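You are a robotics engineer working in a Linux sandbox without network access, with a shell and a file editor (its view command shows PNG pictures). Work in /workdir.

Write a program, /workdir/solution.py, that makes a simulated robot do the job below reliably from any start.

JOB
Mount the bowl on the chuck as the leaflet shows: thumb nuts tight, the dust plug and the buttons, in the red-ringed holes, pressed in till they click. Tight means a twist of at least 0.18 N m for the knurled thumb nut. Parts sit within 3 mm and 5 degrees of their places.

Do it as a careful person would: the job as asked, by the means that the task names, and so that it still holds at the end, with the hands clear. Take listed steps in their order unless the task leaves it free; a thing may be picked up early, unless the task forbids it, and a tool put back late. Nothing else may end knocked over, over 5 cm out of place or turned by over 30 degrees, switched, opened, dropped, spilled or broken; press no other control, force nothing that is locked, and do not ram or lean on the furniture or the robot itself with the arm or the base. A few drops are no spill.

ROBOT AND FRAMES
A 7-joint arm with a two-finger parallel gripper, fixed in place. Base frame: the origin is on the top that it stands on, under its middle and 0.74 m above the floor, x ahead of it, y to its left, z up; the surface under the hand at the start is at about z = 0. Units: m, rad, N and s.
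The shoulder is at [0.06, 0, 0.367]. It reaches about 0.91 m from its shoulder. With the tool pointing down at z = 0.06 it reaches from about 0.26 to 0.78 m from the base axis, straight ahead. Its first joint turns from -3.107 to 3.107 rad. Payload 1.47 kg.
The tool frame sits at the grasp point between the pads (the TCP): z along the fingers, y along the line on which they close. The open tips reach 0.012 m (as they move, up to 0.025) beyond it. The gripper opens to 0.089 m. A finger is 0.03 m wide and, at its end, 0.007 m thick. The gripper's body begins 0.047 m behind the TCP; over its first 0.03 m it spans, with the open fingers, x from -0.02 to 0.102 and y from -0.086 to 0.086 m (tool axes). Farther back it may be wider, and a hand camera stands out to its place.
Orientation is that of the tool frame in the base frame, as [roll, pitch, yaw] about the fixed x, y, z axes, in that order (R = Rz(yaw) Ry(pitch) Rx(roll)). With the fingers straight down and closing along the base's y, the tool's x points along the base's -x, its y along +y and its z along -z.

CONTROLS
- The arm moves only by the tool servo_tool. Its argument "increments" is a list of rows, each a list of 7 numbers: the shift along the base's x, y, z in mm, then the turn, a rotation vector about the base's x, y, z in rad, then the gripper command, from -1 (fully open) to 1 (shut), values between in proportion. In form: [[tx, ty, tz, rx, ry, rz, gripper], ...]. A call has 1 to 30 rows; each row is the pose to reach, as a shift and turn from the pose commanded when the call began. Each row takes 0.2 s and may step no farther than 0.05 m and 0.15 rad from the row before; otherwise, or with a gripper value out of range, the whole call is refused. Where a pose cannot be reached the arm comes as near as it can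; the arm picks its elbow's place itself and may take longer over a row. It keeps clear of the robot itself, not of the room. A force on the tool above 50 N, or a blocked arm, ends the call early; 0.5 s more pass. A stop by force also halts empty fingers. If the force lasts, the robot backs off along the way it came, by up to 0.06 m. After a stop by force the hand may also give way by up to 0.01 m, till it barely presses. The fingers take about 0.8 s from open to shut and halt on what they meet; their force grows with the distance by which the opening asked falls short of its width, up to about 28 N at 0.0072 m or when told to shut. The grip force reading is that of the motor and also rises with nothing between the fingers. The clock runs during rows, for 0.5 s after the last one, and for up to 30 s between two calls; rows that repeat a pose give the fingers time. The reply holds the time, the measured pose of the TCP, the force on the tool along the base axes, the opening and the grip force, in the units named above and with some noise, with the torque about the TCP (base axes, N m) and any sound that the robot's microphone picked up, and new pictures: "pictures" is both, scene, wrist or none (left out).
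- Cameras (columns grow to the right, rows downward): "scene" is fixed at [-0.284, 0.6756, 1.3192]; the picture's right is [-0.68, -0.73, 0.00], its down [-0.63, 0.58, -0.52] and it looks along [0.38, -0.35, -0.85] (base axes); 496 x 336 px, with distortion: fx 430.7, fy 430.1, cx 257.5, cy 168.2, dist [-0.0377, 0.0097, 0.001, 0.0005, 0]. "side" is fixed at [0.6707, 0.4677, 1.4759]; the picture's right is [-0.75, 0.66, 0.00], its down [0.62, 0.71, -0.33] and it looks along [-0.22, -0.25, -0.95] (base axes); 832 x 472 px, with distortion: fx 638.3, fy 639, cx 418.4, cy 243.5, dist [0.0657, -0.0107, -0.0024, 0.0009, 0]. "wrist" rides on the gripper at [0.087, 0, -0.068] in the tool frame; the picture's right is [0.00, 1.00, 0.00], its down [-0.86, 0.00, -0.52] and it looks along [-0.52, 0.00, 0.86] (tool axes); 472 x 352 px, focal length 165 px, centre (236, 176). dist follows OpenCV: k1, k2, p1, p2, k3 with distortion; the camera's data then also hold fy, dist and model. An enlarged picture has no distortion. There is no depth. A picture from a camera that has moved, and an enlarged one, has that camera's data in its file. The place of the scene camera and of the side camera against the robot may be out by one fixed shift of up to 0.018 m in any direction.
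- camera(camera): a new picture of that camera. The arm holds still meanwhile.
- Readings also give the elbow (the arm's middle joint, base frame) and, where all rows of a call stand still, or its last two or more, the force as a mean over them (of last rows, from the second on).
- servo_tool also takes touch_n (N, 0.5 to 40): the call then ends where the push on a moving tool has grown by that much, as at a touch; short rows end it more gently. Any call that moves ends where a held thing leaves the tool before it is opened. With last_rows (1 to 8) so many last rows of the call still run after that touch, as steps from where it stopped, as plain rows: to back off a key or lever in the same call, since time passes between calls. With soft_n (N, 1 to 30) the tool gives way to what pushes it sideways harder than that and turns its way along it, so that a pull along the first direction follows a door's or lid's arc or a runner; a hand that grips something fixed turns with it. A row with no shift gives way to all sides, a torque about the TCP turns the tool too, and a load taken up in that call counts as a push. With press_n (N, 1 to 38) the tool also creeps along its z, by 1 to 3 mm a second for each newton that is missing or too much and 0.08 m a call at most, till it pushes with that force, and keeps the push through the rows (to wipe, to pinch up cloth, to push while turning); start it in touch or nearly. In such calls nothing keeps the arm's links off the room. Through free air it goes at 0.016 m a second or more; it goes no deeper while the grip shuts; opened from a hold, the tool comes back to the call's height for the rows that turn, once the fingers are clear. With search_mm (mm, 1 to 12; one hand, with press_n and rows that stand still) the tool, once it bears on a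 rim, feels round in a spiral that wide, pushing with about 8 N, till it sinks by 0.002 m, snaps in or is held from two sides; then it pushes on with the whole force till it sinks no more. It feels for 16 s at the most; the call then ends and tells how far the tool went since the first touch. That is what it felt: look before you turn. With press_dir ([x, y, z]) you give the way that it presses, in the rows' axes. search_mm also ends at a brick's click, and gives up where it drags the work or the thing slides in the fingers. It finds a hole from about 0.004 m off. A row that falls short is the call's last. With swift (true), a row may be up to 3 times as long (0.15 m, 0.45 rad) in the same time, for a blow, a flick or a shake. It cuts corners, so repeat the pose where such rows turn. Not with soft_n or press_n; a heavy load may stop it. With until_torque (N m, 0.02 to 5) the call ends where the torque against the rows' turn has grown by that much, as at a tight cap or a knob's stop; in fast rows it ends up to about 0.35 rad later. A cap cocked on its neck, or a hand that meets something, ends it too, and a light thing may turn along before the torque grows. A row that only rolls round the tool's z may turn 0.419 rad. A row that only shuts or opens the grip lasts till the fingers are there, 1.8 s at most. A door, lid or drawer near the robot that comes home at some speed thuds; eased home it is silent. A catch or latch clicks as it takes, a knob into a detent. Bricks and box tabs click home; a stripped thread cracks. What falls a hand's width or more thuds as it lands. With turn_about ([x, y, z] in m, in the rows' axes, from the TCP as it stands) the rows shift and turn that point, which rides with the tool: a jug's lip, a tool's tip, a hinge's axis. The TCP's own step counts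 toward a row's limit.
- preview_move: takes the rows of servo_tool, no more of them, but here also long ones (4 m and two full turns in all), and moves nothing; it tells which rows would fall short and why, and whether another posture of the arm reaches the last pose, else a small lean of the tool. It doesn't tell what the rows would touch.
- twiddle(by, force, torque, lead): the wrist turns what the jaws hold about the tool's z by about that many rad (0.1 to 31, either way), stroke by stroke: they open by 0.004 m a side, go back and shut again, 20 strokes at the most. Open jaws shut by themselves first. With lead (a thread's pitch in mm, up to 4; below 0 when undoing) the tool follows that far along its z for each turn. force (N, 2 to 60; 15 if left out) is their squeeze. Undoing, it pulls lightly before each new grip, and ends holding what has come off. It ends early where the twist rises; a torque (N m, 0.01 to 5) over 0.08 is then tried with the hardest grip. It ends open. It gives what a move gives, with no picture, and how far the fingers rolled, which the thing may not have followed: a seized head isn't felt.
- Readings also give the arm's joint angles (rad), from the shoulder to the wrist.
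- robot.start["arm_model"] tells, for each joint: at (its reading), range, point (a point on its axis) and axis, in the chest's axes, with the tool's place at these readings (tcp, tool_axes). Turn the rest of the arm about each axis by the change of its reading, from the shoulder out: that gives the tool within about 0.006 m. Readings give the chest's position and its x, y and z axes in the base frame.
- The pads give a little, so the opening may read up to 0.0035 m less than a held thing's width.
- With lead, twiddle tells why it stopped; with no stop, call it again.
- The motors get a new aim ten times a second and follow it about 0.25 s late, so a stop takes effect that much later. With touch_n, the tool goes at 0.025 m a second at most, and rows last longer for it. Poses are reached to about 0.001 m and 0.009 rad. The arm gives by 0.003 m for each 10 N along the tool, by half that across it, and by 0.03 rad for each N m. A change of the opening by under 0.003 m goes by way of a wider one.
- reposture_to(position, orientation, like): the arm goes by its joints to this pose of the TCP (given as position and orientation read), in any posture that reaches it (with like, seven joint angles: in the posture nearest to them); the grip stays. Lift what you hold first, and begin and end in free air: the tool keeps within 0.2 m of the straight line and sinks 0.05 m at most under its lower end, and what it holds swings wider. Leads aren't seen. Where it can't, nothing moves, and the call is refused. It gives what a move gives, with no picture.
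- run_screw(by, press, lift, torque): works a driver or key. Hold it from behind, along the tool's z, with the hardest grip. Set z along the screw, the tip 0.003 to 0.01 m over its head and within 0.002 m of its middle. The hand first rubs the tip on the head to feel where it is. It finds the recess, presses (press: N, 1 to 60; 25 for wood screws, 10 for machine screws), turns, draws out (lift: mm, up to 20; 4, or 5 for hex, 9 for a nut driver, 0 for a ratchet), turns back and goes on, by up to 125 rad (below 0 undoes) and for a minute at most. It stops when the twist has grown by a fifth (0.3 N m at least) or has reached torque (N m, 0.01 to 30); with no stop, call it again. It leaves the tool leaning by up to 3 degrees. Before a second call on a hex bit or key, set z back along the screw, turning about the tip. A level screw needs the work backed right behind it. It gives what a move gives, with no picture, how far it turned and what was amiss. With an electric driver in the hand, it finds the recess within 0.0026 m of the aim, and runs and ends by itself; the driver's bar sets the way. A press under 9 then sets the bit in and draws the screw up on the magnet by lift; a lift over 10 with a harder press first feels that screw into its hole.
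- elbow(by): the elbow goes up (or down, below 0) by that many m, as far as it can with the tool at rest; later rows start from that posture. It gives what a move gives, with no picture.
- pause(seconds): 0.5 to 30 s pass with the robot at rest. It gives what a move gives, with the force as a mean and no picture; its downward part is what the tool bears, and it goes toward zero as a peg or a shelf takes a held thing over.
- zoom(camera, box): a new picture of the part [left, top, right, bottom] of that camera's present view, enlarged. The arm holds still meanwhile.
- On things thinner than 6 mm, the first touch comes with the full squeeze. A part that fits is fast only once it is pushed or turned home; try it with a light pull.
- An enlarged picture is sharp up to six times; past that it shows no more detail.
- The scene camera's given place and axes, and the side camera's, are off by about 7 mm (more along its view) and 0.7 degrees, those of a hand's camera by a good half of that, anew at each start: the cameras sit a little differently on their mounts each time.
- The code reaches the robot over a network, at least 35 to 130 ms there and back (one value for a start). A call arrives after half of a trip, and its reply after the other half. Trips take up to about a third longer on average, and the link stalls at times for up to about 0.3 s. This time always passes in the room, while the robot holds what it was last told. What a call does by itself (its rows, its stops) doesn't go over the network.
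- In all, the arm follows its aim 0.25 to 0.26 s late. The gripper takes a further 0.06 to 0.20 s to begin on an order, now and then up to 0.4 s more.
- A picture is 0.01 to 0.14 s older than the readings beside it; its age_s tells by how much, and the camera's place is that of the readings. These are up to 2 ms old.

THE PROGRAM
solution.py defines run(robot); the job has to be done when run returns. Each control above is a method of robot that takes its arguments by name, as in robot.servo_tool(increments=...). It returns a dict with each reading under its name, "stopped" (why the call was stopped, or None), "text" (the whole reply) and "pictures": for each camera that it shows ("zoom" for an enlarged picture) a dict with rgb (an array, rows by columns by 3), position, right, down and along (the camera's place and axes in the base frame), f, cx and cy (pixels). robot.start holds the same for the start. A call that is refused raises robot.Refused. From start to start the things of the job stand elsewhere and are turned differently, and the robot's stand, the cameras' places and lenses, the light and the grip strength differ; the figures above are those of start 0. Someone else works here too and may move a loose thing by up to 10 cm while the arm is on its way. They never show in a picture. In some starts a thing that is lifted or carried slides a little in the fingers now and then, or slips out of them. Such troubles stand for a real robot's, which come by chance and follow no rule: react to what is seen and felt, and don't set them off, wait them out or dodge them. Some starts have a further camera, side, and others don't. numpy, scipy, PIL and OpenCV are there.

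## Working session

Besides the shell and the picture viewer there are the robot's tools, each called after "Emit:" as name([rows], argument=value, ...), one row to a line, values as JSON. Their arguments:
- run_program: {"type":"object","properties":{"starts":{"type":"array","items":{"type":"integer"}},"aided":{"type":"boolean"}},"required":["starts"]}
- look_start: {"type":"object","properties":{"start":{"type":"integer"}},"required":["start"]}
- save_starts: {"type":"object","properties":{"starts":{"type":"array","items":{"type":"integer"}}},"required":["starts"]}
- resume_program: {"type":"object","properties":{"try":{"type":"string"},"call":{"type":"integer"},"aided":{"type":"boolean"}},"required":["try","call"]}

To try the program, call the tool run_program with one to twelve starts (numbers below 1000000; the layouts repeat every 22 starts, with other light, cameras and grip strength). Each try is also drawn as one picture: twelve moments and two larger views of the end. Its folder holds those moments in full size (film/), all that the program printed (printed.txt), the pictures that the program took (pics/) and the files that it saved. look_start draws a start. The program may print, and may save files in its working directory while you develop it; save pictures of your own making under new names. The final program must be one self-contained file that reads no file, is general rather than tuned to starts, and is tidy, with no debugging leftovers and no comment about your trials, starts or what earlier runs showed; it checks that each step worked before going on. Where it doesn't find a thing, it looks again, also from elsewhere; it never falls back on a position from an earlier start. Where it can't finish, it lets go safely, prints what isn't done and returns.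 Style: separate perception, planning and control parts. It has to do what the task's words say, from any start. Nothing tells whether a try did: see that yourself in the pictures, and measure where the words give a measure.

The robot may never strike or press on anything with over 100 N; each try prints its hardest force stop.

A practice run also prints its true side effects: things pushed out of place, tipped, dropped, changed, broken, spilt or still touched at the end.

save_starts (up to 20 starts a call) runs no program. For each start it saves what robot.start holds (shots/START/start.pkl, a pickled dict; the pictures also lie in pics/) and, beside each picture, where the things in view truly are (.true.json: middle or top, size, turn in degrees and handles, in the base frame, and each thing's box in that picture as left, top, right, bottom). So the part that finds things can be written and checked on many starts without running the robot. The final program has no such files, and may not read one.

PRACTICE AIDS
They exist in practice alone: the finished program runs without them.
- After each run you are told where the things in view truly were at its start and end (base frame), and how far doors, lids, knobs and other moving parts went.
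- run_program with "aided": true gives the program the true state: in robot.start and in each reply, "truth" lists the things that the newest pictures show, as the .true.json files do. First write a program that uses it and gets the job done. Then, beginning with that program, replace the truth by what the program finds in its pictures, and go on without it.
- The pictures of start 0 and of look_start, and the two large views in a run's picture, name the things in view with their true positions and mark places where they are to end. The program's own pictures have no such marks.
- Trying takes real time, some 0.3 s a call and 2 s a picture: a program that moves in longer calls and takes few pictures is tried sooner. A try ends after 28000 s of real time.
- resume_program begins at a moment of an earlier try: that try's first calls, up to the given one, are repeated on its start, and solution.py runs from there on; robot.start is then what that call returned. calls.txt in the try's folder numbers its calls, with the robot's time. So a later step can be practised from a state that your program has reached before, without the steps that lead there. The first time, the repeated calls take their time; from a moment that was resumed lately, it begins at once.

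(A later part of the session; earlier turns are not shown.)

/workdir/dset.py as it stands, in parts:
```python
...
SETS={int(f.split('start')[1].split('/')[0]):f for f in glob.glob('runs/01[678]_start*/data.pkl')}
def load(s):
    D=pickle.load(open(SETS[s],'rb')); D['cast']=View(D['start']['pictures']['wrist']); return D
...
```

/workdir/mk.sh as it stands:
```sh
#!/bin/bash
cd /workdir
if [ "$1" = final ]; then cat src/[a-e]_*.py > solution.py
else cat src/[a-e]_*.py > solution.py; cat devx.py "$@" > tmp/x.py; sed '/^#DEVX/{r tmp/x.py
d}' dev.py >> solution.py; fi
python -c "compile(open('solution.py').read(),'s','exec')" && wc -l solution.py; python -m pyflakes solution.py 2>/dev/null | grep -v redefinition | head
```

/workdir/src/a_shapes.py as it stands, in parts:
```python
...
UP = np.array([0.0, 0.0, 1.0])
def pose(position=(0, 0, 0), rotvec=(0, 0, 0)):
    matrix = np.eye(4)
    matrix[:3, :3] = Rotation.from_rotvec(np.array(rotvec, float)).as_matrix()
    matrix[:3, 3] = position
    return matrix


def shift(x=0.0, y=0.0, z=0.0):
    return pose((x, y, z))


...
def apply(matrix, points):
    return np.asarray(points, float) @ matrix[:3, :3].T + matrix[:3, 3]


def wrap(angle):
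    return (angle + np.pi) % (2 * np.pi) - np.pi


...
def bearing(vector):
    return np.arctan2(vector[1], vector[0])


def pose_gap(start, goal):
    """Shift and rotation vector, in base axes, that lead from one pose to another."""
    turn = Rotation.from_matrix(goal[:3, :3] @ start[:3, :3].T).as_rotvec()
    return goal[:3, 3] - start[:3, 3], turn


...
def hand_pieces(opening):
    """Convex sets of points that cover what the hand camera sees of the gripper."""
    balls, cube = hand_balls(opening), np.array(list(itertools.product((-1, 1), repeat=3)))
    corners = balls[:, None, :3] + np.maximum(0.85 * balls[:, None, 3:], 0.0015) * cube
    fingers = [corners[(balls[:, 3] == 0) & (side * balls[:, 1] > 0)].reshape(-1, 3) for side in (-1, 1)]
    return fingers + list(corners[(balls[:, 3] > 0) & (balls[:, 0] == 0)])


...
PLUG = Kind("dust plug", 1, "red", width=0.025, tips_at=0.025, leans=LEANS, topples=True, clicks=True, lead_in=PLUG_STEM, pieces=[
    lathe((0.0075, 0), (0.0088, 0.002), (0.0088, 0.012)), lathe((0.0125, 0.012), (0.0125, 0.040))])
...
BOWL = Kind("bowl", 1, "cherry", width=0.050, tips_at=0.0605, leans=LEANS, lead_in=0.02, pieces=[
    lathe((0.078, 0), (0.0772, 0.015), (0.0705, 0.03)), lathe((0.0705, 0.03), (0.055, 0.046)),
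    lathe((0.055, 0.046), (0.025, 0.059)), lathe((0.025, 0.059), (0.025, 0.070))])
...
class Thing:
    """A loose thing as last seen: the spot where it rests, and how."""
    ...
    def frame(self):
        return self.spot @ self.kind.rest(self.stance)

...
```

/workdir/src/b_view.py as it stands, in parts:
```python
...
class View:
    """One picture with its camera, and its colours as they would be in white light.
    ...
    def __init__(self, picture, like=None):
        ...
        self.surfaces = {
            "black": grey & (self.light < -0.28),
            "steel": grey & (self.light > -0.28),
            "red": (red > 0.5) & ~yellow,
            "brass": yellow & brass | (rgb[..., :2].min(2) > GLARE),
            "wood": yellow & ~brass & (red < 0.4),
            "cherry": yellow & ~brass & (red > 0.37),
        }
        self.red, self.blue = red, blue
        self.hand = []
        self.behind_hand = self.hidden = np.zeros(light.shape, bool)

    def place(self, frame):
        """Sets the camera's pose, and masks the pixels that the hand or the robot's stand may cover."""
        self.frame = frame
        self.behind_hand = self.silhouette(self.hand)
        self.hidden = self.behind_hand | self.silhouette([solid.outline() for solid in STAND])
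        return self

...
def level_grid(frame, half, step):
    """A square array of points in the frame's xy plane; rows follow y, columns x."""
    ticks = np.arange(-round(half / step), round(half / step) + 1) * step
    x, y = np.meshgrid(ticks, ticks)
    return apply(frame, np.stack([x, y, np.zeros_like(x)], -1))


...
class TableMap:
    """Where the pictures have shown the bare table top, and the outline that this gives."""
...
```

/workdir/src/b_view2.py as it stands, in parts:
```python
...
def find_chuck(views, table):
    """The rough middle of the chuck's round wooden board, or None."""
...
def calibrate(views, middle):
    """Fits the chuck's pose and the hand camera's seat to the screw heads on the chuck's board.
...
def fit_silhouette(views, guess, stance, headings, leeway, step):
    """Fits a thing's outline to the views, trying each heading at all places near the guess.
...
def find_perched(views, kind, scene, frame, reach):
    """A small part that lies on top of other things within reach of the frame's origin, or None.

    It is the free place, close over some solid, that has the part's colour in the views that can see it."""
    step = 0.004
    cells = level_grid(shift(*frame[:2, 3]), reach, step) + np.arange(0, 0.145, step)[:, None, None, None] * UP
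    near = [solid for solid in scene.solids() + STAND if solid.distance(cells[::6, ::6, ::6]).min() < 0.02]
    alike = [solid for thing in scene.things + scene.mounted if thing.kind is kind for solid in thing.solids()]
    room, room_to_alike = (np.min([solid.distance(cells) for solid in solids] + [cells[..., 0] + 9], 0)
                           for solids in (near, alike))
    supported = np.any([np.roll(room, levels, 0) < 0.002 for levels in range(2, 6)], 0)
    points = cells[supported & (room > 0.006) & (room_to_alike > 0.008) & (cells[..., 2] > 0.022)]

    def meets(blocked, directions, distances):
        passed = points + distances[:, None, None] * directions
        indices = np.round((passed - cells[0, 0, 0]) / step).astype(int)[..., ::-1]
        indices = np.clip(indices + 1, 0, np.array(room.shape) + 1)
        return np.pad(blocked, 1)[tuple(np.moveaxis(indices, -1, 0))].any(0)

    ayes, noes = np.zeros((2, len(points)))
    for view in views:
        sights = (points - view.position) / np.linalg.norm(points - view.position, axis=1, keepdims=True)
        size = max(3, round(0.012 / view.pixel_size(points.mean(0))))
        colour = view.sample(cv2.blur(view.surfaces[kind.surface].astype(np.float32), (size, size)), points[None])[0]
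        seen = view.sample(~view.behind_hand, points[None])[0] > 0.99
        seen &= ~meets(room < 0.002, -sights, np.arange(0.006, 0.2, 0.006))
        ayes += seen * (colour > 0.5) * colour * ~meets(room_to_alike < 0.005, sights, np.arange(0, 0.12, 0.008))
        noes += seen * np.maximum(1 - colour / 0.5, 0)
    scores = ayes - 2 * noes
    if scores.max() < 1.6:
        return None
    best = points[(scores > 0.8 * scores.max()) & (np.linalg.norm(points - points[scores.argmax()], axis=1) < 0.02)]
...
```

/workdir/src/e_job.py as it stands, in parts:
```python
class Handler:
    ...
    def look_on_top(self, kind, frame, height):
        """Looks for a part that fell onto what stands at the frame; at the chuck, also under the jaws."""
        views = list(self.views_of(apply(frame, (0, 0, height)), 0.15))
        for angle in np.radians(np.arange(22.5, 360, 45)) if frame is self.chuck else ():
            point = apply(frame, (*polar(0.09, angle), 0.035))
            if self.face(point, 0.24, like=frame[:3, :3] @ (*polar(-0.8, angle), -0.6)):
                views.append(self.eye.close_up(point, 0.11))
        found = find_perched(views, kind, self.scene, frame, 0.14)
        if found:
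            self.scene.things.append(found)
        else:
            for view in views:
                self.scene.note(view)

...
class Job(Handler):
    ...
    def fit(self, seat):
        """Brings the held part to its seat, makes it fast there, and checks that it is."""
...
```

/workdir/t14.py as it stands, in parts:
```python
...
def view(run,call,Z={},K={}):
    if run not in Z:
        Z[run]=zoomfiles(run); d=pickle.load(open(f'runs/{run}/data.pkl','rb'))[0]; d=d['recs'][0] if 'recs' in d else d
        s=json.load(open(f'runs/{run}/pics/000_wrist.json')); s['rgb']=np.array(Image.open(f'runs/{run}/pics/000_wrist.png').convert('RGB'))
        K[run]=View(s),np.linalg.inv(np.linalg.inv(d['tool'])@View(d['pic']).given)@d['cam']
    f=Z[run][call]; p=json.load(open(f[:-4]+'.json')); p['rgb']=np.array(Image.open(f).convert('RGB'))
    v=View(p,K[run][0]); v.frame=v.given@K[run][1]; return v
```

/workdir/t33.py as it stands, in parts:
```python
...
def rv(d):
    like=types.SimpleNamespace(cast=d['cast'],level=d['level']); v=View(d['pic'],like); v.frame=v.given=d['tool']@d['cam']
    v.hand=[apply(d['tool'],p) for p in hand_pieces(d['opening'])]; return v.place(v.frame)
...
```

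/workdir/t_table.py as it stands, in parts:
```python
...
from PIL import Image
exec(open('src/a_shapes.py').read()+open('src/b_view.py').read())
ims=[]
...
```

```bash
cd /workdir && sed -n 290,600p src/e_job.py; cat dev.py devx.py
```

```text
        for angle in np.radians([0, 20, 40, 60, 75, 90]):
            offset = overhang * (1 - np.sin(angle)) + np.linalg.norm(overhang) * np.cos(angle) * UP
            self.arm.move(shift(*offset) @ way.goal, 0.005, touch_n=8)

    def let_go(self, opening):
        self.arm.open_to(opening)
        self.hold = None

    def make_room(self, thing):
        """Pushes a part toward more room, or else takes away the part next to it."""
        arm = self.arm
        way = self.travel(self.planner.shoves(thing, arm.posture))
        if way is not None:
            _, near, start, end, aside, away = way.poses
            if arm.move(near, touch_n=5) and arm.move(start, 0.005, touch_n=3):
                arm.move(end, 0.003, touch_n=8)
            arm.move(shift(*pose_gap(end, aside)[0]) @ arm.aim, 0.008)
            arm.rise_to(away[2, 3])
            return
        gaps = {other: np.linalg.norm(other.middle - thing.middle) - other.kind.radius - thing.kind.radius
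                for other in self.scene.things if other is not thing and other.kind is not PEG_BOARD}
        other = min(gaps, key=lambda other: gaps[other] + 0.02 * other.failures, default=None)
        if other is not None and gaps[other] < 0.06:
            other.failures += 1
            self.inspect(other)
            self.take(other, None)
            self.put_down()

    def still_holds(self):
        """Whether the taken part is between the fingers at all, if perhaps turned."""
        self.hold = replace(self.hold, width=self.arm.opening) if self.hold and self.arm.opening > 0.002 else None
        return self.hold is not None

    def recover(self, thing, setback):
        """Empties the hand after a setback with a part, and looks again at where it happened."""
        thing.failures += 1
        while self.hold or setback:
            no_hold, setback = isinstance(setback, NoHold), None
            with contextlib.suppress(Setback):
                self.arm.rise_to(0.2 if self.still_holds() else 0.13)
                if self.hold:
                    thing = self.put_down()
                elif no_hold:
                    self.make_room(thing)
        lost, self.taken = self.taken, None
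        if lost:
            ends = lost.spot[:2, 3], self.arm.tool[:2, 3]
            self.search(lost.kind, np.linspace(*ends, int(np.linalg.norm(ends[1] - ends[0]) / 0.15 + 1.5)))
        else:
            self.look_round(thing.spot[:, 3])

    def stand_clear(self):
        """Sets down what the hand still holds, and lifts the hand."""
        with contextlib.suppress(Setback, Stuck):
            if self.still_holds():
                self.put_down()
        if self.still_holds():
            self.arm.move(shift(z=-lowest(self.arm.tool[None], self.hold.balls())[0]) @ self.arm.aim, 0.005, touch_n=3)
            self.let_go(self.hold.width + 0.01)
        self.arm.rise_to(0.3, 0.02)


class Job(Handler):
    """The leaflet's steps."""

    TWISTS = (0.25, 0.25, 0.25, 0.22, 0.22, 0.21)      # asked of a thumb nut in turn, all with a margin over 0.18 N m

    def run(self):
        self.chuck = self.learn_scene()
        self.seats = seats_on(self.chuck)
        self.clear_round_chuck()
        for seat in self.seats:
            if seat is self.seats_of(BUTTON)[0]:
                self.find_red_holes()
            self.mount(seat)

    def seats_of(self, kind):
        return [seat for seat in self.seats if seat.kind is kind]

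    def left_to_do(self):
        mounted = collections.Counter(seat.kind for seat in self.scene.mounted)
        return [f"{kind.name} ({kind.count - mounted[kind]})" for kind in PARTS if mounted[kind] < kind.count]

    def from_chuck(self, thing):
        return np.linalg.norm(thing.spot[:2, 3] - self.chuck[:2, 3])

    def would_be_hemmed_in(self, thing):
        """Whether a part would be hard to get at once the jaws are on."""
        self.scene.mounted = self.seats[:-1]
        ways = self.planner.take(thing, self.seats_of(thing.kind)[0], self.arm.posture)
        self.scene.mounted = []
        return not ways or ways[0].cost > 4

    def clear_round_chuck(self):
        """Moves away the small parts that the jaws would hem in."""
        cleared = set()
        for _ in range(30):
            waiting = [thing for thing in self.scene.loose(NUT) + self.scene.loose(BUTTON)
                       if self.from_chuck(thing) < 0.27 and thing not in cleared and thing.failures < 4]
            if not waiting:
                return
            thing = min(waiting, key=lambda thing: (thing.failures, self.from_chuck(thing)))
            try:
                self.inspect(thing)
                if self.would_be_hemmed_in(thing):
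                    self.take(thing, None)
                    thing = self.put_down()
                cleared.add(thing)
            except Setback as setback:
                self.recover(thing, setback)

    def mount(self, seat):
        """Finds a part for the seat, stands it up if need be, and makes it fast there."""
        kind, thing = seat.kind, None
        for _ in range(16):
            if not (self.scene.loose(kind) or self.search(kind)):
                raise Stuck(f"no further {kind.name} was found")
            if thing not in self.scene.things:
                thing = min(self.scene.loose(kind), key=lambda thing: (thing.failures, self.from_chuck(thing)))
            try:
                self.inspect(thing)
                self.take(thing, seat)
                if self.hold.ends == "seated":
                    return self.fit(seat)
                thing = self.put_down()
            except Setback as setback:
                self.recover(thing, setback)
                thing = None
        raise Stuck(f"a {kind.name} could not be mounted")

    def fit(self, seat):
        """Brings the held part to its seat, makes it fast there, and checks that it is."""
        arm, kind, clicks = self.arm, seat.kind, self.arm.clicks
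        for _ in range(2):
            way = self.carry(lambda: self.planner.seat(seat, [self.hold], arm.posture))
            if way is None:
                raise Setback(f"the {kind.name} cannot be brought over its seat")
            if self.insert(kind, way.poses[2]):
                break
            self.planner.spoilt.append(way.goal)
            self.withdraw(way, 0.004)
        else:
            raise Setback(f"the {kind.name} does not go onto its seat")
        if kind is NUT:
            self.screw_down(seat, way)
        else:
            self.let_go(way.opening)
            self.withdraw(way)
        if kind.clicks and arm.clicks == clicks:
            self.press_home(seat)
        self.scene.mounted.append(seat)
        if kind is JAW:
            self.look_at_rings(seat)
        elif kind is not NUT and not self.is_seen_on(seat):
            self.scene.mounted.remove(seat)
            if kind is BOWL:
                self.scene.things.append(replace(seat, blur=0.0))
                self.taken = None
            raise Setback(f"the {kind.name} is not on its seat")
        self.taken = None

    def withdraw(self, way, step=0.008):
        self.arm.move(shift(z=way.poses[-1][2, 3] - self.arm.aim[2, 3]) @ self.arm.aim, step)

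    def insert(self, kind, goal):
        """Lowers the held part onto its stud or into its hole; tells whether it went in."""
        arm, clicks = self.arm, self.arm.clicks

        def left():
            self.check_grip()
            return arm.tool[2, 3] - goal[2, 3]

        if not arm.move(shift(z=kind.lead_in + 0.008) @ goal, 0.005, touch_n=4):
            return False
        arm.move(shift(z=-0.004) @ goal, 0.001, touch_n=3)
        if kind is NUT:
            if left() > kind.lead_in - 0.001:
                arm.feel_for_hole(8, 3)
            return left() < kind.lead_in + 0.002
        within = 0.003 if kind is JAW else 0.55 * kind.lead_in
        for _ in range(2):
            if left() > within and arm.clicks == clicks:
                arm.feel_for_hole(8 if kind is BOWL else 12, 4)
            if kind.clicks and left() < kind.lead_in and arm.clicks == clicks:
                arm.move(shift(z=-0.008) @ goal, 0.001, touch_n=18)
        if kind is BOWL and left() < within and np.linalg.norm(pose_gap(arm.tool, goal)[0][:2]) > 0.001:
            arm.move(shift(z=0.004) @ arm.aim, 0.002)
            arm.move(shift(z=0.003) @ goal, 0.001, touch_n=4)
            arm.move(shift(z=-0.004) @ goal, 0.001, touch_n=3)
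        return left() < within or arm.clicks > clicks

    def screw_down(self, seat, way):
        """Turns the nut on its stud till it is tight, and feels whether it is down on its jaw."""
        arm = self.arm
        for _ in range(8):
            tight = self.tighten(way.goal)
            self.let_go(NUT.width + 0.008)
            self.withdraw(way)
            excess = self.press_top(seat, 3)
            if excess < -0.002:
                raise Setback("the thumb nut is not on its stud")
            if tight and excess < 0.0015:
                return
            self.planner.spoilt.append(way.goal)
            way = self.travel(self.planner.seat(seat, holds_to_mount(NUT), arm.posture))
            if way is None:
                break
            arm.move(shift(z=excess) @ way.goal, 0.005, touch_n=4)
        raise Stuck("a thumb nut does not get tight on its jaw")

    def tighten(self, goal):
        """Turns the nut down, with the tool no lower than at the goal; tells whether it got tight."""
        arm = self.arm
        for asked in self.TWISTS:
            height = arm.tool[2, 3] - goal[2, 3]
            if height < -0.0005:
                arm.move(shift(z=-height) @ arm.aim, 0.005)
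            twist = arm.twiddle(THREAD_PITCH if height > 0.001 else 0.0001, asked)
            if twist is None or twist >= min(self.TWISTS):
                return twist is not None
        return False

    def press_home(self, seat):
        """Presses on a part that is in its hole till it clicks, or is felt to be all the way down."""
        clicks = self.arm.clicks
        for force in (25, 35):
            excess = self.press_top(seat, force)
            if self.arm.clicks > clicks:
                return
        if excess > 0.001:
            raise Stuck(f"a {seat.kind.name} does not click home")

    def press_top(self, seat, force):
        """Presses on a mounted part with the shut fingertips; gives how far it stands over its seat."""
        arm, top = self.arm, seat.frame[2, 3] + seat.kind.height
        arm.shut()
        goal = shift(*seat.frame[:2, 3], top + tip_reach(0)) @ tool_down(bearing(arm.tool[:, 0]))
        start = shift(z=arm.aim[2, 3] - goal[2, 3]) @ goal
        arm.move(start)
        if arm.move(shift(z=0.004) @ goal, 0.005, touch_n=4):
            arm.move(shift(z=-0.002 - 0.0004 * force) @ goal, 0.001, touch_n=force)
        excess = arm.tool[2, 3] - goal[2, 3]
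        arm.move(start, 0.015)
        return excess

    def is_seen_on(self, seat):
        """Looks whether the part that was just let go is on its seat."""
        radius = 0.02 + seat.kind.radius
        views = itertools.chain([self.eye.close_up(seat.middle, radius)], self.views_of(seat.middle, radius, seat))
        return any(shows_mounted(view, seat) for view in views)

    def look_at_rings(self, jaw):
        """The middles of the red rings of a jaw on its seat."""
        for view in self.views_of(apply(jaw.frame, RED_HOLES.mean(0)), 0.05, jaw):
            rings = red_rings(view, jaw.frame, 0.004)
            if all(ring is not None for ring in rings):
                return rings
        raise Stuck("a jaw's red rings are not where they belong")

    def find_red_holes(self):
        """Puts the buttons' seats into the red rings."""
        rings = [ring for jaw in self.seats_of(JAW) for ring in self.look_at_rings(jaw)]
        for button, ring in zip(self.seats_of(BUTTON), rings):
            button.spot = shift(*ring - BUTTON_PIN * UP)


def run(robot):
    job = Job(robot)
    try:
        job.run()
    except (Stuck, robot.Refused) as trouble:
        print(f"Stopped, as {trouble}. Not mounted: {', '.join(job.left_to_do())}.")
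    job.stand_clear()


# ---- development wrapper (not part of the final program) ----
import pickle, time, traceback, os
np.set_printoptions(precision=4, suppress=True, linewidth=200)
LOG = []; DATA = []; N = [0]; CUR = {}
def log(*a):
    LOG.append(' '.join(map(str, a)))
def say(*a):
    log('!!', *a); CUR['said'] = CUR.get('said', 0) + 1
    if CUR['said'] < 9 or a[0] != 'setback:': print('[%d]' % N[0], *a)
SKIP = {"joints allow a turn about the tool's z of",'text','pictures','truth','elbow','chest position','chest axes','joint angles','clock','position','orientation','force','moment','grip_width','grip_force','stopped','mean force'}
class Spy:
    def __init__(s, robot): s.r = robot; s.start = robot.start; s.Refused = robot.Refused
    def __getattr__(s, name):
        def call(**k):
            N[0] += 1
            try: r = getattr(s.r, name)(**k)
            except s.r.Refused as e:
                log('REFUSED', name, str(e)[:150]); N[0] -= 1; raise
            if 'truth' in r: CUR['truth'] = r['truth']
            if name == 'zoom': CUR['pic'] = r['pictures']['zoom']; log(N[0], 'zoom', np.round(k['box']), r.get('position')); return r
            if 'position' not in r:
                if 'short' in r['text']: log(N[0], name, r['text'][:200])
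                return r
            opts = {a: b for a, b in k.items() if a not in ('increments', 'position', 'orientation', 'like')}
            if name == 'servo_tool': opts = (len(k['increments']), np.round(k['increments'][-1][:3], 1).tolist(), round(k['increments'][-1][6], 2), opts)
            if name == 'reposture_to':
                opts = np.round(k['like'], 2)
                if np.abs(np.array(r['joint angles']) - k['like']).max() > .15: log('   posture differs', np.round(r['joint angles'], 2))
            if name == 'twiddle' or 'out of reach' in r['text']: log('   joints', np.round(r['joint angles'], 2), r.get("joints allow a turn about the tool's z of"))
            log(N[0], '%.0fs' % r['clock'], name, opts, '->', r['position'], 'F', r.get('mean force', r['force']), 'M', r['moment'], 'w %.1f g%.0f' % (r['grip_width'] * 1e3, r['grip_force']), (r['stopped'] or '')[:75], {a: b for a, b in r.items() if a not in SKIP and not a.startswith('stopped')} or '')
            return r
        return call
def traced(cls, name, show=lambda *a: ''):
    f = getattr(cls, name)
    def g(self, *a, **k):
        log('==', name, show(self, *a)); return f(self, *a, **k)
    setattr(cls, name, g)
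D_ = lambda t: '%s %s %s' % (t.kind.name, t.stance, t.spot[:2, 3])
traced(Handler, 'inspect', lambda s, t: D_(t)); traced(Handler, 'take', lambda s, t, seat: D_(t)); traced(Handler, 'put_down', lambda s: s.hold.ends); traced(Handler, 'make_room')
traced(Handler, 'search', lambda s, k, *a: k.name); traced(Job, 'fit', lambda s, t: D_(t)); traced(Job, 'mount', lambda s, t: t.kind.name)
_rec = Handler.recover
def recover(self, thing, setback):
    say('setback:', setback, D_(thing) if thing else ''); return _rec(self, thing, setback)
Handler.recover = recover
_trav = Handler.travel
def travel(self, ways):
    w = _trav(self, ways)
    if w is None: log('   no way')
    elif len(w.poses) == 6: log('   shove', w.poses[2][:3, 3], w.poses[3][:3, 3], 'cost %.1f' % w.cost)
    elif w.hold is not None:
        g = w.poses[2]; log('   way: ends', w.hold.ends, 'cost %.1f tilt %.2f open %.0f' % (w.cost, np.arccos(min(1, -g[2, 2])) * np.sign(g[2, 0]), 1e3 * (w.opening - w.hold.width)), 'goal', g[:3, 3])
    return w
Handler.travel = travel
def dump(job):
    T = lambda t: dict(vars(t), kind=t.kind.name); sc = job.scene; lens = job.eye.lens
    return dict(tag='state', call=N[0], start={k: v for k, v in job.arm.robot.start.items() if k in ('arm_model', 'chest position')},
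                chuck=job.chuck, seat=job.eye.seat, mount=job.eye.mount, lens={k: getattr(lens, k) for k in ('size', 'focal', 'centre', 'cast', 'level', 'frame', 'given')},
                bare=np.packbits(sc.table.bare), outline=sc.table.outline, fixed=[(s.frame, tuple(s.half)) for s in sc.fixed], things=[T(t) for t in sc.things],
                seats=[T(t) for t in job.seats], mounted=[job.seats.index(t) for t in sc.mounted], opening=job.arm.asked_opening)
def restore(spy, S):
    K = {k.name: k for k in KINDS}; T = lambda d: Thing(**dict(d, kind=K[d['kind']])); new = lambda c, **k: (lambda o: (o.__dict__.update(k), o)[1])(c.__new__(c))
    spy.start = dict(spy.pause(seconds=0.5), **S['start']); arm = Arm(spy); arm.asked_opening = S['opening']
    pts = level_grid(shift(0.2, 0), 1.0, TableMap.STEP); n = pts.shape[0]
    sc = Scene(new(TableMap, points=pts, bare=np.unpackbits(S['bare'])[:n * n].reshape(n, n) > 0, outline=S['outline']), [Solid(*s) for s in S['fixed']])
    job = new(Job, arm=arm, eye=new(Eye, robot=spy, arm=arm, lens=new(View, **S['lens']), mount=S['mount'], seat=S['seat']), scene=sc, planner=Planner(arm.chain, sc),
              hold=None, taken=None, chuck=S['chuck'], seats=[T(t) for t in S['seats']])
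    sc.things = [T(t) for t in S['things']]; sc.mounted = [job.seats[i] for i in S['mounted']]
    return job
_mount = Job.mount
def mount(self, seat):
    DATA.append(dump(self)); return _mount(self, seat)
Job.mount = mount
STATE = None
#DEVX
def run(robot):
    t0 = time.time(); spy = Spy(robot)
    try:
        job = restore(spy, STATE) if STATE else Job(spy); CUR['job'] = job; main(job); say('done')
    except Stuck as e: say('STUCK', e, job.left_to_do())
    except Exception: say(traceback.format_exc()[-900:])
    finally:
        try: job.stand_clear()
        except Exception: say(traceback.format_exc()[-400:])
        print('calls', N[0], 'real %.0fs' % (time.time() - t0), 'cpu %.0fs' % time.process_time())
        open('log.txt', 'w').write('\n'.join(LOG)); pickle.dump(DATA, open('data.pkl', 'wb'))
def main(job): job.run()
def keep(tag, job, *more):
    DATA.append(dict(tag=tag, pic=CUR['pic'], tool=job.arm.tool.copy(), opening=job.arm.opening, cam=job.eye.mount @ job.eye.seat,
                     cast=job.eye.lens.cast, level=job.eye.lens.level, truth=CUR.get('truth'), call=N[0], more=more))
_slid = Handler.jaw_has_slid
def has_slid(self):
    k, before = self.hold.kind, self.hold.tool.copy(); r = _slid(self)
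    keep('hand', self, k.name, before)
    if r:
        m, t = pose_gap(np.linalg.inv(before), np.linalg.inv(self.hold.tool)); log('   slid', k.name, np.round(m * 1e3, 1), 'pitch %.1f' % np.degrees(t[1]))
    return r
Handler.jaw_has_slid = has_slid
_sm = shows_mounted
def shows_mounted(view, seat):
    c = _sm(view, seat); keep('seat', CUR['job'], seat.kind.name, seat.frame)
    if not c: say('not seen', seat.kind.name)
    return c
_rr = red_rings
def red_rings(view, jaw, leeway):
    r = _rr(view, jaw, leeway)
    if leeway < .005: log('   rings', [None if x is None else np.round(1e3 * (apply(np.linalg.inv(jaw), x) - h)[:2], 1) for x, h in zip(r, RED_HOLES)]); keep('rings', CUR['job'], jaw)
    return r
_pt = Job.press_top
def press_top(self, seat, force):
    e = _pt(self, seat, force); log('   top excess %.1f' % (e * 1e3), seat.kind.name, force); return e
Job.press_top = press_top
_ins = Job.insert
def insert(self, kind, goal):
    n = N[0]; ok = _ins(self, kind, goal); log('   insert', kind.name, ok, 'calls', N[0] - n, 'off', np.round(1e3 * (self.arm.tool - goal)[:3, 3], 1))
    if not ok: say('insert failed', kind.name)
    return ok
Job.insert = insert
_cu = Eye.close_up
def close_up(self, point, radius):
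    v = _cu(self, point, radius); v.call = N[0]; v.rec = dict(pic=CUR['pic'], tool=self.arm.tool.copy(), opening=self.arm.opening, cam=self.mount @ self.seat, cast=self.lens.cast, level=self.lens.level, truth=CUR.get('truth'), call=N[0]); return v
Eye.close_up = close_up
_me = measure
def measure(views, guess, leeway, fine=True):
    t, m = _me(views, guess, leeway, fine)
    if fine:
        tr = [x for v in views for x in v.rec['truth'] or [] if np.linalg.norm(np.array(x['centre']) - t.middle) < .012]
        log('   measured', t.stance, '%.2f' % m, 'head %.0f' % np.degrees(t.heading), 'true tilt %s err %s' % (tr[0]['tilt'], np.round(1e3 * (t.middle - tr[0]['centre']), 1)) if tr else '')
        if guess.kind.topples: DATA.append(dict(tag='measure', kind=guess.kind.name, guess=guess.spot, recs=[v.rec for v in views], true=tr[0] if tr else None, found=(t.stance, t.spot)))
    return t, m
```

```bash
cd /workdir && cat t41.py; echo -----; cat t42.py; echo -----; cat t43.py; echo -----; cat devdrop2.py; echo ----; cat st.py; echo ---; cat t33.py | head -30; ls runs | tail -30
```

```text
from t33 import *
from st import *
def rings(run): return [d for d in pickle.load(open(f'runs/{run}/data.pkl','rb')) if d['tag']=='ring']
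def world2(S):
    K={k.name:k for k in KINDS}; T=lambda d: Thing(**dict(d,kind=K[d['kind']])); new=lambda c,**k:(lambda o:(o.__dict__.update(k),o)[1])(c.__new__(c))
    pts=level_grid(shift(0.2,0),1.0,TableMap.STEP); n=pts.shape[0]
    sc=Scene(new(TableMap,points=pts,bare=np.unpackbits(S['bare'])[:n*n].reshape(n,n)>0,outline=S['outline']),[Solid(*s) for s in S['fixed']])
    sc.things=[T(t) for t in S['things']]; seats=[T(t) for t in S['seats']]; sc.mounted=[seats[i] for i in S['mounted']]
    return sc,Planner(Chain(S['start']),sc),seats,S['chuck']
def true_strays(S):
    sc,pl,seats,C=world2(S); out={}
    for r in S['recs']:
        for t in r['truth'] or []:
            c=np.array(t['centre'])
            if np.linalg.norm(c[:2]-C[:2,3])<.14 and 'jaw' not in t['name'] and 'peg' not in t['name'] and min(np.linalg.norm(c-m.middle) for m in sc.mounted)>.005: out[tuple(np.round(c,2))]=t
    return list(out.values())
if __name__=='__main__':
  for run in ('032_start3','032_start9','032_start13','032_start15'):
    for i,S in enumerate(rings(run)):
        C=S['chuck']; print(run,i,len(S['recs']),[(t['name'].split()[-1],np.round(apply(np.linalg.inv(C),t['centre']),3).tolist(),t['tilt']) for t in true_strays(S)])
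  S=rings(sys.argv[1])[int(sys.argv[2])]; sheet([r['pic']['rgb'] for r in S['recs']],4,size=(400,298))
-----
from t41 import *
for run in sys.argv[1:]:
    for i,S in enumerate(rings(run)):
        sc,pl,seats,C=world2(S); V=[rv(r) for r in S['recs']]; T=true_strays(S); L=lambda p:np.round(apply(np.linalg.inv(C),p),3).tolist()
        sc.things=[t for t in sc.things if np.linalg.norm(t.spot[:2,3]-C[:2,3])>.135]
        print(run,i,[(t['name'].split()[-1],L(t['centre']),t['tilt']) for t in T])
        for kind in (NUT,BUTTON):
            for n in range(4):
                t0=time.time(); f=find_perched(V,kind,sc,C,.14)
                if f is None: break
                c=f.spot[:3,3]+kind.waist*UP; e=min([c-t['centre'] for t in T]+[np.ones(3)],key=np.linalg.norm); sc.things.append(f); dt=time.time()-t0
                w=pl.take(f,None,Q)
                print('    ',kind.name,L(c),'err',np.round(1e3*e),'%.1fs'%dt,desc(w[0])[13:55] if w else 'NO WAY')
-----
from t41 import *
def show(run,i,p):
    S=rings(run)[i]; C=S['chuck']; P=apply(C,p); out=[]; ims=[]
    for r in S['recs']:
        v=rv(r)
        if v.shows(P,8):
            x,y=v.project(P).astype(int); n=max(2,int(.005/v.pixel_size(P))); sl=np.s_[max(y-n,0):y+n,max(x-n,0):x+n]
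            out.append('%.2f/%.2f/%.2f'%tuple(np.median(a[sl]) for a in (v.light,v.red,v.blue)))
    print(run,i,p,' '.join(out))
show('032_start9',1,[0.016,0.018,0.104]); show('032_start9',2,[-0.02,-0.099,0.11]); show('032_start9',3,[0.019,0.096,0.113])
show('032_start15',3,[0.105,-0.006,0.109]); show('032_start15',3,[0.096,0.024,0.109]); show('032_start15',3,[-0.054,0.092,0.109]); show('032_start3',3,[0.034,-0.029,0.098])
show('032_start13',0,[0.094,-0.14,0.028]); show('032_start13',0,[-0.042,0.085,0.109]);show('032_start13',1,[0.019,-0.066,0.109]);show('032_start9',3,[-0.068,-0.06,0.028])
sheet([rings(r)[i]['recs'][k]['pic']['rgb'] for r,i in (('032_start13',0),('032_start15',3)) for k in (2,8,9,10)],4,size=(400,298))
-----

DROPS = [[0.5019, 0.0157, 0.3492], [0.4127, -0.2095, 0.378], [0.4573, -0.0729, 0.3736], [0.4483, 0.1145, 0.2938], [0.455, 0.0847, 0.2988]]
def ring(job):
    views = []
    for angle in np.radians(np.arange(22.5, 360, 45)):
        point = apply(job.chuck, (*polar(0.085, angle), 0.035))
        if job.face(point, 0.2): views.append(job.eye.close_up(point, 0.11))
    views += job.views_of(apply(job.chuck, (0, 0, 0.125)), 0.14, None)
    DATA.append(dict(dump(job), tag='ring', recs=[v.rec for v in views]))
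def drop(job, kind, rng):
    arm = job.arm
    for _ in range(6):
        L = [t for t in job.scene.loose(kind) if job.from_chuck(t) > .135]
        if not L: return
        thing = min(L, key=lambda t: (t.failures, t.stance != 'upright', job.from_chuck(t)))
        try:
            job.inspect(thing); job.take(thing, job.seats_of(kind)[0])
            if job.hold.ends != 'seated': job.put_down(); continue
            seat = job.seats_of(kind)[rng.integers(kind.count)]
            off = polar(rng.uniform(0, .1), rng.uniform(0, 6.28))
            way = job.travel(job.planner.seat(Thing(kind, shift(*off, 0.03) @ seat.spot), [job.hold], arm.posture))
            if way is None: job.put_down(); continue
            a = arm.aim; arm.asked_opening = .05; arm.move(shift(*-off * rng.uniform(0, .8)) @ a, .02); job.hold = None
            r = arm.robot.pause(seconds=2); log('   dropped', kind.name, apply(np.linalg.inv(job.chuck), a[:3, 3]))
            return
        except Setback as e: job.recover(thing, e)
def main(job):
    if min(np.abs(job.arm.tool[:3, 3] - p).max() for p in DROPS) > .002: return job.run()
    job.chuck = job.learn_scene(); job.seats = seats_on(job.chuck); rng = np.random.default_rng(int(1e4 * abs(job.chuck[1, 3])))
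    for seat in job.seats[:5]: job.mount(seat)
    job.find_red_holes(); job.mount(job.seats_of(NUT)[0])
    for seat in job.seats_of(BUTTON)[:5:2]: job.mount(seat)
    ring(job)
    for kinds in ((NUT, BUTTON), (NUT, BUTTON, BUTTON), (NUT, BUTTON, BUTTON)):
        for kind in kinds: drop(job, kind, rng)
        ring(job)
----
from dset import *
def states(run): return [d for d in pickle.load(open(f'runs/{run}/data.pkl','rb')) if d['tag']=='state']
def world(run,call):
    S=[d for d in states(run) if d['call']<=call][-1]
    K={k.name:k for k in KINDS}; T=lambda d: Thing(**dict(d,kind=K[d['kind']])); new=lambda c,**k:(lambda o:(o.__dict__.update(k),o)[1])(c.__new__(c))
    pts=level_grid(shift(0.2,0),1.0,TableMap.STEP); n=pts.shape[0]
    sc=Scene(new(TableMap,points=pts,bare=np.unpackbits(S['bare'])[:n*n].reshape(n,n)>0,outline=S['outline']),[Solid(*s) for s in S['fixed']])
    sc.things=[T(t) for t in S['things']]; seats=[T(t) for t in S['seats']]; sc.mounted=[seats[i] for i in S['mounted']]
    return sc,Planner(Chain(S['start']),sc),seats,S['chuck']
def desc(w):
    g=w.goal; return 'ends %s cost %.1f tilt %.2f head %.0f open %.0f at %s q %s'%(w.hold.ends,w.cost,np.arccos(min(1,-g[2,2]))*np.sign(g[2,0]),np.degrees(bearing(g[:,0])),(w.opening-w.hold.width)*1e3,g[:3,3],np.round(w.posture,1))
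Q=np.array([0,0,0,2,0,1.1,0])
---
from dset import *
import types
def rv(d):
    like=types.SimpleNamespace(cast=d['cast'],level=d['level']); v=View(d['pic'],like); v.frame=v.given=d['tool']@d['cam']
    v.hand=[apply(d['tool'],p) for p in hand_pieces(d['opening'])]; return v.place(v.frame)
if __name__=='__main__':
  ims=[]; n=0
  for f in sorted(glob.glob('runs/02[67]_*/data.pkl')):
    for d in pickle.load(open(f,'rb')):
        if d['tag']!='hand' or d['more'][0]!='jaw': continue
        v=rv(d); fr=d['tool']@np.linalg.inv(d['more'][1]); r=jaw_in_hand(v,d['tool'],fr); n+=1
        m=v.silhouette([apply(fr,p) for p in JAW.pieces])&~v.hidden
        if r is None or abs(pose_gap(fr,r)[1]).max()>.035:
            print(f[5:16],d['call'],None if r is None else np.round(np.linalg.norm(pose_gap(fr,r)[1]),2),'table share %.2f'%v.table[m].mean())
            im=v.rgb.copy(); cv2.drawContours(im,cv2.findContours(m.astype(np.uint8),0,1)[0],-1,(0,255,0),1); cv2.putText(im,f[9:16]+' %d'%d['call'],(5,22),0,.7,(0,255,0),2); ims.append(im)
  print(n); sheet(ims[:12],4,size=(378,282))
026_start8
026_start9
027_start0
027_start1
027_start10
027_start11
027_start12
027_start14
027_start16
027_start2
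027_start5
027_start6
027_start8
028_start1
028_start14
029_start0
030_start0
031_start0
032_start0
032_start1
032_start11
032_start12
032_start13
032_start15
032_start16
032_start3
032_start6
032_start9
033_start11
034_start11
```

```bash
cd /workdir && python - <<'EOF'
import re
p='src/b_view.py'; s=open(p).read()
s=s.replace('''        self.red, self.blue = red, blue
''','''        self.red = red
        self.unmistakable = {"black": grey & (self.light < -0.55), "brass": yellow & brass, "red": self.surfaces["red"]}
''')
open(p,'w').write(s)
p='src/b_view2.py'; s=open(p).read()
s=s.replace("cv2.blur(view.surfaces[kind.surface].astype(np.float32), (size, size))","cv2.blur(view.unmistakable[kind.surface].astype(np.float32), (size, size))")
open(p,'w').write(s)
EOF
grep -n "\.blue" src/*.py; cat dset.py | head -30; ./mk.sh && python t42.py 032_start3 032_start9 032_start13 032_start15
```

```text
import pickle,time,glob,sys
from PIL import Image
exec(''.join(open(f).read() for f in sorted(glob.glob('src/[abc]_*.py'))))
np.set_printoptions(precision=4,suppress=True,linewidth=170)
SETS={int(f.split('start')[1].split('/')[0]):f for f in glob.glob('runs/01[678]_start*/data.pkl')}
def load(s):
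    D=pickle.load(open(SETS[s],'rb')); D['cast']=View(D['start']['pictures']['wrist']); return D
def sheet(ims,cols,name='tmp/m.png',size=None):
    if size: ims=[cv2.resize(i,size,interpolation=cv2.INTER_AREA) for i in ims]
    ims=list(ims)+[ims[0]*0]*(-len(ims)%cols)
    Image.fromarray(np.vstack([np.hstack(ims[i:i+cols]) for i in range(0,len(ims),cols)])).save(name)
def full(s):
    D=load(s); S=[View(p,D['cast']) for tag,p,*_ in D['shots'] if tag=='survey']; D['fixed']=[View(p) for k,p in D['start']['pictures'].items() if k!='wrist']
    tm=TableMap(S+D['fixed']); V=[View(p,D['cast']) for tag,p,*_ in D['shots'] if tag=='chuck']
    mount=np.linalg.inv(pose(D['start']['position'],Rotation.from_euler('xyz',D['start']['orientation']).as_rotvec()))@D['cast'].given
    for v,x in zip(S+V,D['shots']): v.frame=v.given=x[2]@mount
    f=f'tmp/calb{s}.pkl'
    try: C,seat=pickle.load(open(f,'rb'))
    except: C,seat=calibrate(V+S,find_chuck(S,tm)); pickle.dump((C,seat),open(f,'wb'))
    P=[(tag[1],View(p,D['cast']),T,w) for tag,p,T,w,q in D['shots'] if tag[0]=='part']
    for p in P: p[1].given=p[2]@mount
    for v in S+V+[p[1] for p in P]: v.frame=v.given@seat
    for v,(tag,p,T,w,q) in zip(S+V+[p[1] for p in P],D['shots']): v.hand=[apply(T,x) for x in hand_pieces(w)]; v.place(v.frame)
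    D.update(S=S,V=V,P=P,C=C,seat=seat,tm=TableMap(S+D['fixed'])); return D
2193 solution.py
032_start3 0 []
032_start3 1 []
032_start3 2 []
032_start3 3 [('button', [-0.037, -0.052, 0.031], 180), ('button', [0.034, -0.029, 0.095], 0), ('nut', [0.039, 0.001, 0.125], 0)]
     thumb nut [0.032, -0.001, 0.132] err [-7. -2.  7.] 0.7s cost 0.3 tilt 0.00 head 0 open 16 at [0.36
     button [0.034, -0.032, 0.09] err [ 0. -3. -5.] 0.9s NO WAY
032_start9 0 []
032_start9 1 [('nut', [-0.032, 0.111, 0.107], 0)]
     thumb nut [-0.03, 0.112, 0.11] err [ 1. -2.  3.] 1.0s cost 1.4 tilt 0.00 head 0 open 16 at [ 0.4
032_start9 2 [('nut', [-0.034, -0.071, 0.107], 0), ('nut', [-0.032, 0.111, 0.107], 0)]
     thumb nut [-0.03, 0.112, 0.11] err [ 1. -2.  3.] 1.0s cost 1.4 tilt 0.00 head 0 open 16 at [ 0.4
     thumb nut [-0.032, -0.073, 0.11] err [-2. -2.  3.] 1.0s cost 1.9 tilt -0.50 head -15 open 16 at [ 
     button [-0.021, -0.1, 0.11] err [-29. -13.   3.] 1.2s cost 2.0 tilt -0.50 head 0 open 16 at [ 0.
032_start9 3 [('nut', [-0.05, -0.048, 0.085], 46), ('button', [0.019, 0.096, 0.113], 11), ('button', [0.125, -0.052, 0.015], 0), ('nut', [-0.034, -0.072, 0.107], 0), ('nut', [-0.032, 0.111, 0.107], 0)]
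     thumb nut [-0.043, -0.041, 0.093] err [ 7. -7.  8.] 1.2s NO WAY
     thumb nut [-0.03, 0.111, 0.11] err [ 0. -2.  3.] 1.2s cost 1.4 tilt 0.00 head 0 open 16 at [ 0.4
     thumb nut [-0.033, -0.072, 0.11] err [-0. -1.  3.] 1.0s cost 1.9 tilt -0.50 head -15 open 16 at [ 
     thumb nut [-0.068, -0.06, 0.028] err [-12.  18. -57.] 1.0s cost 5.5 tilt 1.15 head -75 open 16 at [ 0
     button [-0.021, -0.1, 0.11] err [-28. -13.   3.] 1.0s cost 2.0 tilt -0.50 head 0 open 16 at [ 0.
     button [0.018, 0.097, 0.11] err [ 1.  1. -3.] 1.1s cost 1.2 tilt 0.00 head 30 open 16 at [ 0.
032_start13 0 []
     thumb nut [0.094, -0.14, 0.028] err [1000. 1000. 1000.] 1.0s cost 0.8 tilt 0.00 head -45 open 16 at [ 0
032_start13 1 [('nut', [0.019, -0.066, 0.107], 0)]
     thumb nut [0.016, -0.064, 0.109] err [-3.  2.  2.] 0.9s cost 1.9 tilt 0.00 head -15 open 16 at [0.
032_start13 2 [('nut', [0.019, -0.066, 0.107], 0)]
     thumb nut [0.016, -0.064, 0.108] err [-3.  2.  1.] 1.0s cost 2.0 tilt 0.00 head -15 open 16 at [0.
032_start13 3 [('nut', [0.019, -0.066, 0.107], 0), ('nut', [-0.005, 0.097, 0.107], 0), ('button', [-0.066, 0.079, 0.031], 0)]
     thumb nut [0.016, -0.064, 0.108] err [-3.  2.  1.] 1.0s cost 2.0 tilt 0.00 head -15 open 16 at [0.
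     thumb nut [-0.008, 0.095, 0.111] err [-3. -2.  4.] 1.0s cost 1.4 tilt 0.00 head 15 open 16 at [0.3
032_start15 0 [('button', [-0.04, 0.129, 0.015], 0)]
032_start15 1 [('button', [-0.04, 0.129, 0.015], 0), ('nut', [0.001, -0.028, 0.107], 180)]
     thumb nut [-0.0, -0.026, 0.108] err [2. 1. 1.] 1.1s cost 1.8 tilt -0.50 head 0 open 16 at [ 0.
032_start15 2 [('nut', [0.001, -0.086, 0.107], 180), ('button', [0.102, -0.006, 0.107], 87), ('button', [-0.04, 0.129, 0.015], 0), ('nut', [0.001, -0.027, 0.107], 180)]
     thumb nut [0.0, -0.025, 0.108] err [2. 1. 1.] 0.9s cost 2.0 tilt -0.50 head 0 open 16 at [ 0.
     thumb nut [0.0, -0.084, 0.109] err [2. 1. 2.] 1.0s cost 2.1 tilt -0.50 head -15 open 16 at [ 
     button [0.105, -0.005, 0.109] err [ 1. -3.  2.] 1.0s cost 1.7 tilt 0.00 head -30 open 16 at [ 0
     button [-0.052, 0.095, 0.107] err [-34.  12.  92.] 1.1s cost 1.8 tilt 0.00 head 0 open 16 at [0.42
032_start15 3 [('button', [-0.035, -0.071, 0.107], 87), ('nut', [0.001, -0.086, 0.107], 180), ('button', [0.102, -0.006, 0.107], 87), ('button', [-0.04, 0.129, 0.015], 0), ('nut', [0.001, -0.027, 0.107], 180)]
     thumb nut [0.0, -0.025, 0.108] err [2. 1. 1.] 1.0s cost 2.0 tilt -0.50 head 0 open 16 at [ 0.
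     thumb nut [0.0, -0.084, 0.109] err [2. 1. 2.] 1.1s cost 2.2 tilt -0.50 head -15 open 16 at [ 
     button [-0.028, -0.069, 0.108] err [ 1. -7.  1.] 1.0s cost 2.7 tilt -0.50 head 45 open 16 at [ 0
     button [0.105, -0.005, 0.109] err [ 1. -4.  2.] 1.1s cost 1.7 tilt 0.00 head -30 open 16 at [ 0
     button [0.096, 0.023, 0.109] err [29.  5.  2.] 1.1s cost 1.5 tilt 0.00 head 0 open 16 at [ 0.3
     button [-0.052, 0.095, 0.107] err [-34.  12.  92.] 1.1s cost 1.9 tilt 0.00 head 0 open 16 at [0.42
```

```bash
cd /workdir && python - <<'EOF'
p='src/b_view2.py'; s=open(p).read()
s=s.replace("cells = level_grid(shift(*frame[:2, 3]), reach, step) + np.arange(0, 0.145, step)[:, None, None, None] * UP",
"cells = level_grid(shift(*frame[:2, 3]), reach + 0.03, step) + np.arange(0, 0.145, step)[:, None, None, None] * UP")
s=s.replace("    points = cells[supported & (room > 0.006) & (room_to_alike > 0.008) & (cells[..., 2] > 0.022)]\n",
"""    within = (np.linalg.norm(cells[..., :2] - frame[:2, 3], axis=-1) < reach) & (cells[..., 2] > 0.022)
    points = cells[supported & within & (room > 0.006) & (room_to_alike > 0.008)]
""")
open(p,'w').write(s)
p='src/e_job.py'; s=open(p).read()
s=s.replace("find_perched(views, kind, self.scene, frame, 0.14)","find_perched(views, kind, self.scene, frame, 0.13)")
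open(p,'w').write(s)
EOF
sed -i 's/find_perched(V,kind,sc,C,.14)/find_perched(V,kind,sc,C,.13)/' t42.py
python t42.py 032_start13 | cut -c1-110
cat > t44.py <<'EOF'
from dset import *
for s in sorted(SETS):
    try: old=pickle.load(open(f'tmp/calb{s}.pkl','rb'))
    except: continue
    D=load(s); S=[View(p,D['cast']) for tag,p,*_ in D['shots'] if tag=='survey']; V=[View(p,D['cast']) for tag,p,*_ in D['shots'] if tag=='chuck']
    mount=np.linalg.inv(pose(D['start']['position'],Rotation.from_euler('xyz',D['start']['orientation']).as_rotvec()))@D['cast'].given
    for v,x in zip(S+V,D['shots']): v.given=x[2]@mount; v.hand=[apply(x[2],y) for y in hand_pieces(x[3])]; v.place(v.given)
    C,seat=calibrate(V+S,find_chuck(S,TableMap(S)))
    print(s,np.round(1e3*(C-old[0])[:2,3],2),'%.2f'%np.degrees(wrap(4*(bearing(C[:,0])-bearing(old[0][:,0])))/4),np.round(1e3*np.linalg.norm(pose_gap(seat,old[1]),axis=1),2))
EOF
python t44.py
```

```text
032_start13 0 []
032_start13 1 [('nut', [0.019, -0.066, 0.107], 0)]
     thumb nut [0.016, -0.064, 0.109] err [-3.  2.  2.] 1.1s cost 1.9 tilt 0.00 head -15 open 16 at [0.
032_start13 2 [('nut', [0.019, -0.066, 0.107], 0)]
     thumb nut [0.016, -0.064, 0.108] err [-3.  2.  1.] 0.9s cost 2.0 tilt 0.00 head -15 open 16 at [0.
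032_start13 3 [('nut', [0.019, -0.066, 0.107], 0), ('nut', [-0.005, 0.097, 0.107], 0), ('button', [-0.066, 0.0
     thumb nut [0.016, -0.064, 0.108] err [-3.  2.  1.] 1.0s cost 2.0 tilt 0.00 head -15 open 16 at [0.
     thumb nut [-0.008, 0.095, 0.111] err [-3. -2.  4.] 1.0s cost 1.4 tilt 0.00 head 15 open 16 at [0.3
0 [0. 0.] 0.00 [0. 0.]
1 [0. 0.] 0.00 [0. 0.]
2 [0. 0.] 0.00 [0. 0.]
4 [0. 0.] 0.00 [0. 0.]
5 [0. 0.] 0.00 [0. 0.]
6 [0. 0.] 0.00 [0. 0.]
7 [0. 0.] 0.00 [0. 0.]
10 [0. 0.] 0.00 [0. 0.]
12 [0.01 0.  ] -0.00 [0.09 0.27]
14 [0. 0.] 0.00 [0. 0.]
16 [0. 0.] 0.00 [0. 0.]
```

```bash
cd /workdir && cat > t45.py <<'EOF'
from t33 import *
for f in sorted(glob.glob('runs/0[23]*_*/data.pkl')):
    try: D=pickle.load(open(f,'rb'))
    except Exception as e: continue
    if not isinstance(D,list): continue
    for d in D:
        if d['tag']!='seat' or d['more'][0] not in ('bowl','dust plug'): continue
        K=BOWL if d['more'][0]=='bowl' else PLUG
        v=rv(d); seat=Thing(K,d['more'][1]); fit=fit_silhouette([v],seat,'upright',[0],0.008,K.radius/40)
        tr=[t for t in d['truth'] or [] if K.name.split()[-1] in t['name']]
        print(f[5:17],d['call'],K.name,'match %.2f'%fit.match,'off',np.round(1e3*(fit.thing.middle-seat.middle)[:2],1),'true off',np.round(1e3*(np.array(tr[0]['centre'])-seat.middle),1) if tr else None)
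EOF
python t45.py | grep -v plug; python t45.py | grep plug | awk '{print $6,$8,$9,$10}' | tr '\n' ';'
```

```text
Traceback (most recent call last):
  File "/workdir/t45.py", line 7, in <module>
    if d['tag']!='seat' or d['more'][0] not in ('bowl','dust plug'): continue
       ~^^^^^^^
TypeError: tuple indices must be integers or slices, not str
Traceback (most recent call last):
  File "/workdir/t45.py", line 7, in <module>
    if d['tag']!='seat' or d['more'][0] not in ('bowl','dust plug'): continue
       ~^^^^^^^
TypeError: tuple indices must be integers or slices, not str
```

```bash
cd /workdir && sed -i "s/if d\['tag'\]!='seat'/if not isinstance(d,dict) or d.get('tag')!='seat'/" t45.py && python t45.py > tmp/o.txt; grep -v plug tmp/o.txt; grep plug tmp/o.txt | sed 's/.*match//; s/true.*//' | tr '\n' ';'
```

```text
025_start3/d 508 bowl match 0.96 off [-2.6  0.3] true off [  1.4  69.1 -40. ]
025_start4/d 571 bowl match 0.94 off [-0.4 -0. ] true off [  0.8  69.3 -40. ]
025_start7/d 671 bowl match 0.96 off [0.5 0.3] true off [  0.1 -68.9 -40. ]
027_start1/d 555 bowl match 0.95 off [-0.7  0.3] true off [ 69.2  -0.3 -40. ]
027_start10/ 739 bowl match 0.95 off [ 1.3 -0.3] true off [ -0.5 -69.1 -40. ]
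027_start5/d 599 bowl match 0.96 off [ 0.2 -1.9] true off [  0.2 -68.9 -40. ]
027_start8/d 630 bowl match 0.95 off [-0.3 -0. ] true off [ -0.7 -68.9 -40. ]
032_start11/ 733 bowl match 0.94 off [-1.2 -0.6] true off [ 49.5  47.7 -40. ]
032_start12/ 757 bowl match 0.96 off [-6.  -0.5] true off [-49.5 -48.7 -40. ]
032_start12/ 760 bowl match 0.92 off [-4.8 -0.7] true off [-49.5 -48.7 -40. ]
032_start12/ 762 bowl match 0.95 off [-5.   1.1] true off [-49.5 -48.7 -40. ]
032_start12/ 764 bowl match 0.93 off [-6.5  0.3] true off [-49.5 -48.7 -40. ]
 0.90 off [ 2.3 -0.6] ; 0.94 off [ 2.  -1.1] ; 0.93 off [-0.1  0.9] ; 0.95 off [ 0.  -0.1] ; 0.92 off [-0.3 -0.1] ; 0.93 off [-1.5  1.5] ; 0.92 off [1. 0.] ; 0.95 off [-0.1  0.6] ; 0.93 off [ 1.2 -0.4] ; 0.91 off [ 1.8 -0. ] ; 0.92 off [0.4 2.2] ; 0.92 off [-0.7  0.6] ; 0.91 off [-0.6  0.9] ; 0.93 off [1.8 1.7] ; 0.93 off [ 0.5 -0.1] ; 0.92 off [ 1.3 -0.7] ; 0.94 off [-0.   0.4] ; 0.92 off [-0.8  0.3] ; 0.94 off [-0.4  0.5] ; 0.92 off [1.4 0.4] ; 0.90 off [ 2.2 -0.5] ; 0.93 off [-0.3  1.2] ; 0.94 off [-0.5  0.4] ; 0.93 off [-0.6  0.6] ; 0.93 off [ 0.3 -0.9] ; 0.95 off [ 1.2 -0.1] ; 0.94 off [-0.1  0.4] ; 0.94 off [-0.5 -0.3] ; 0.93 off [1.  0.4] ;
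```

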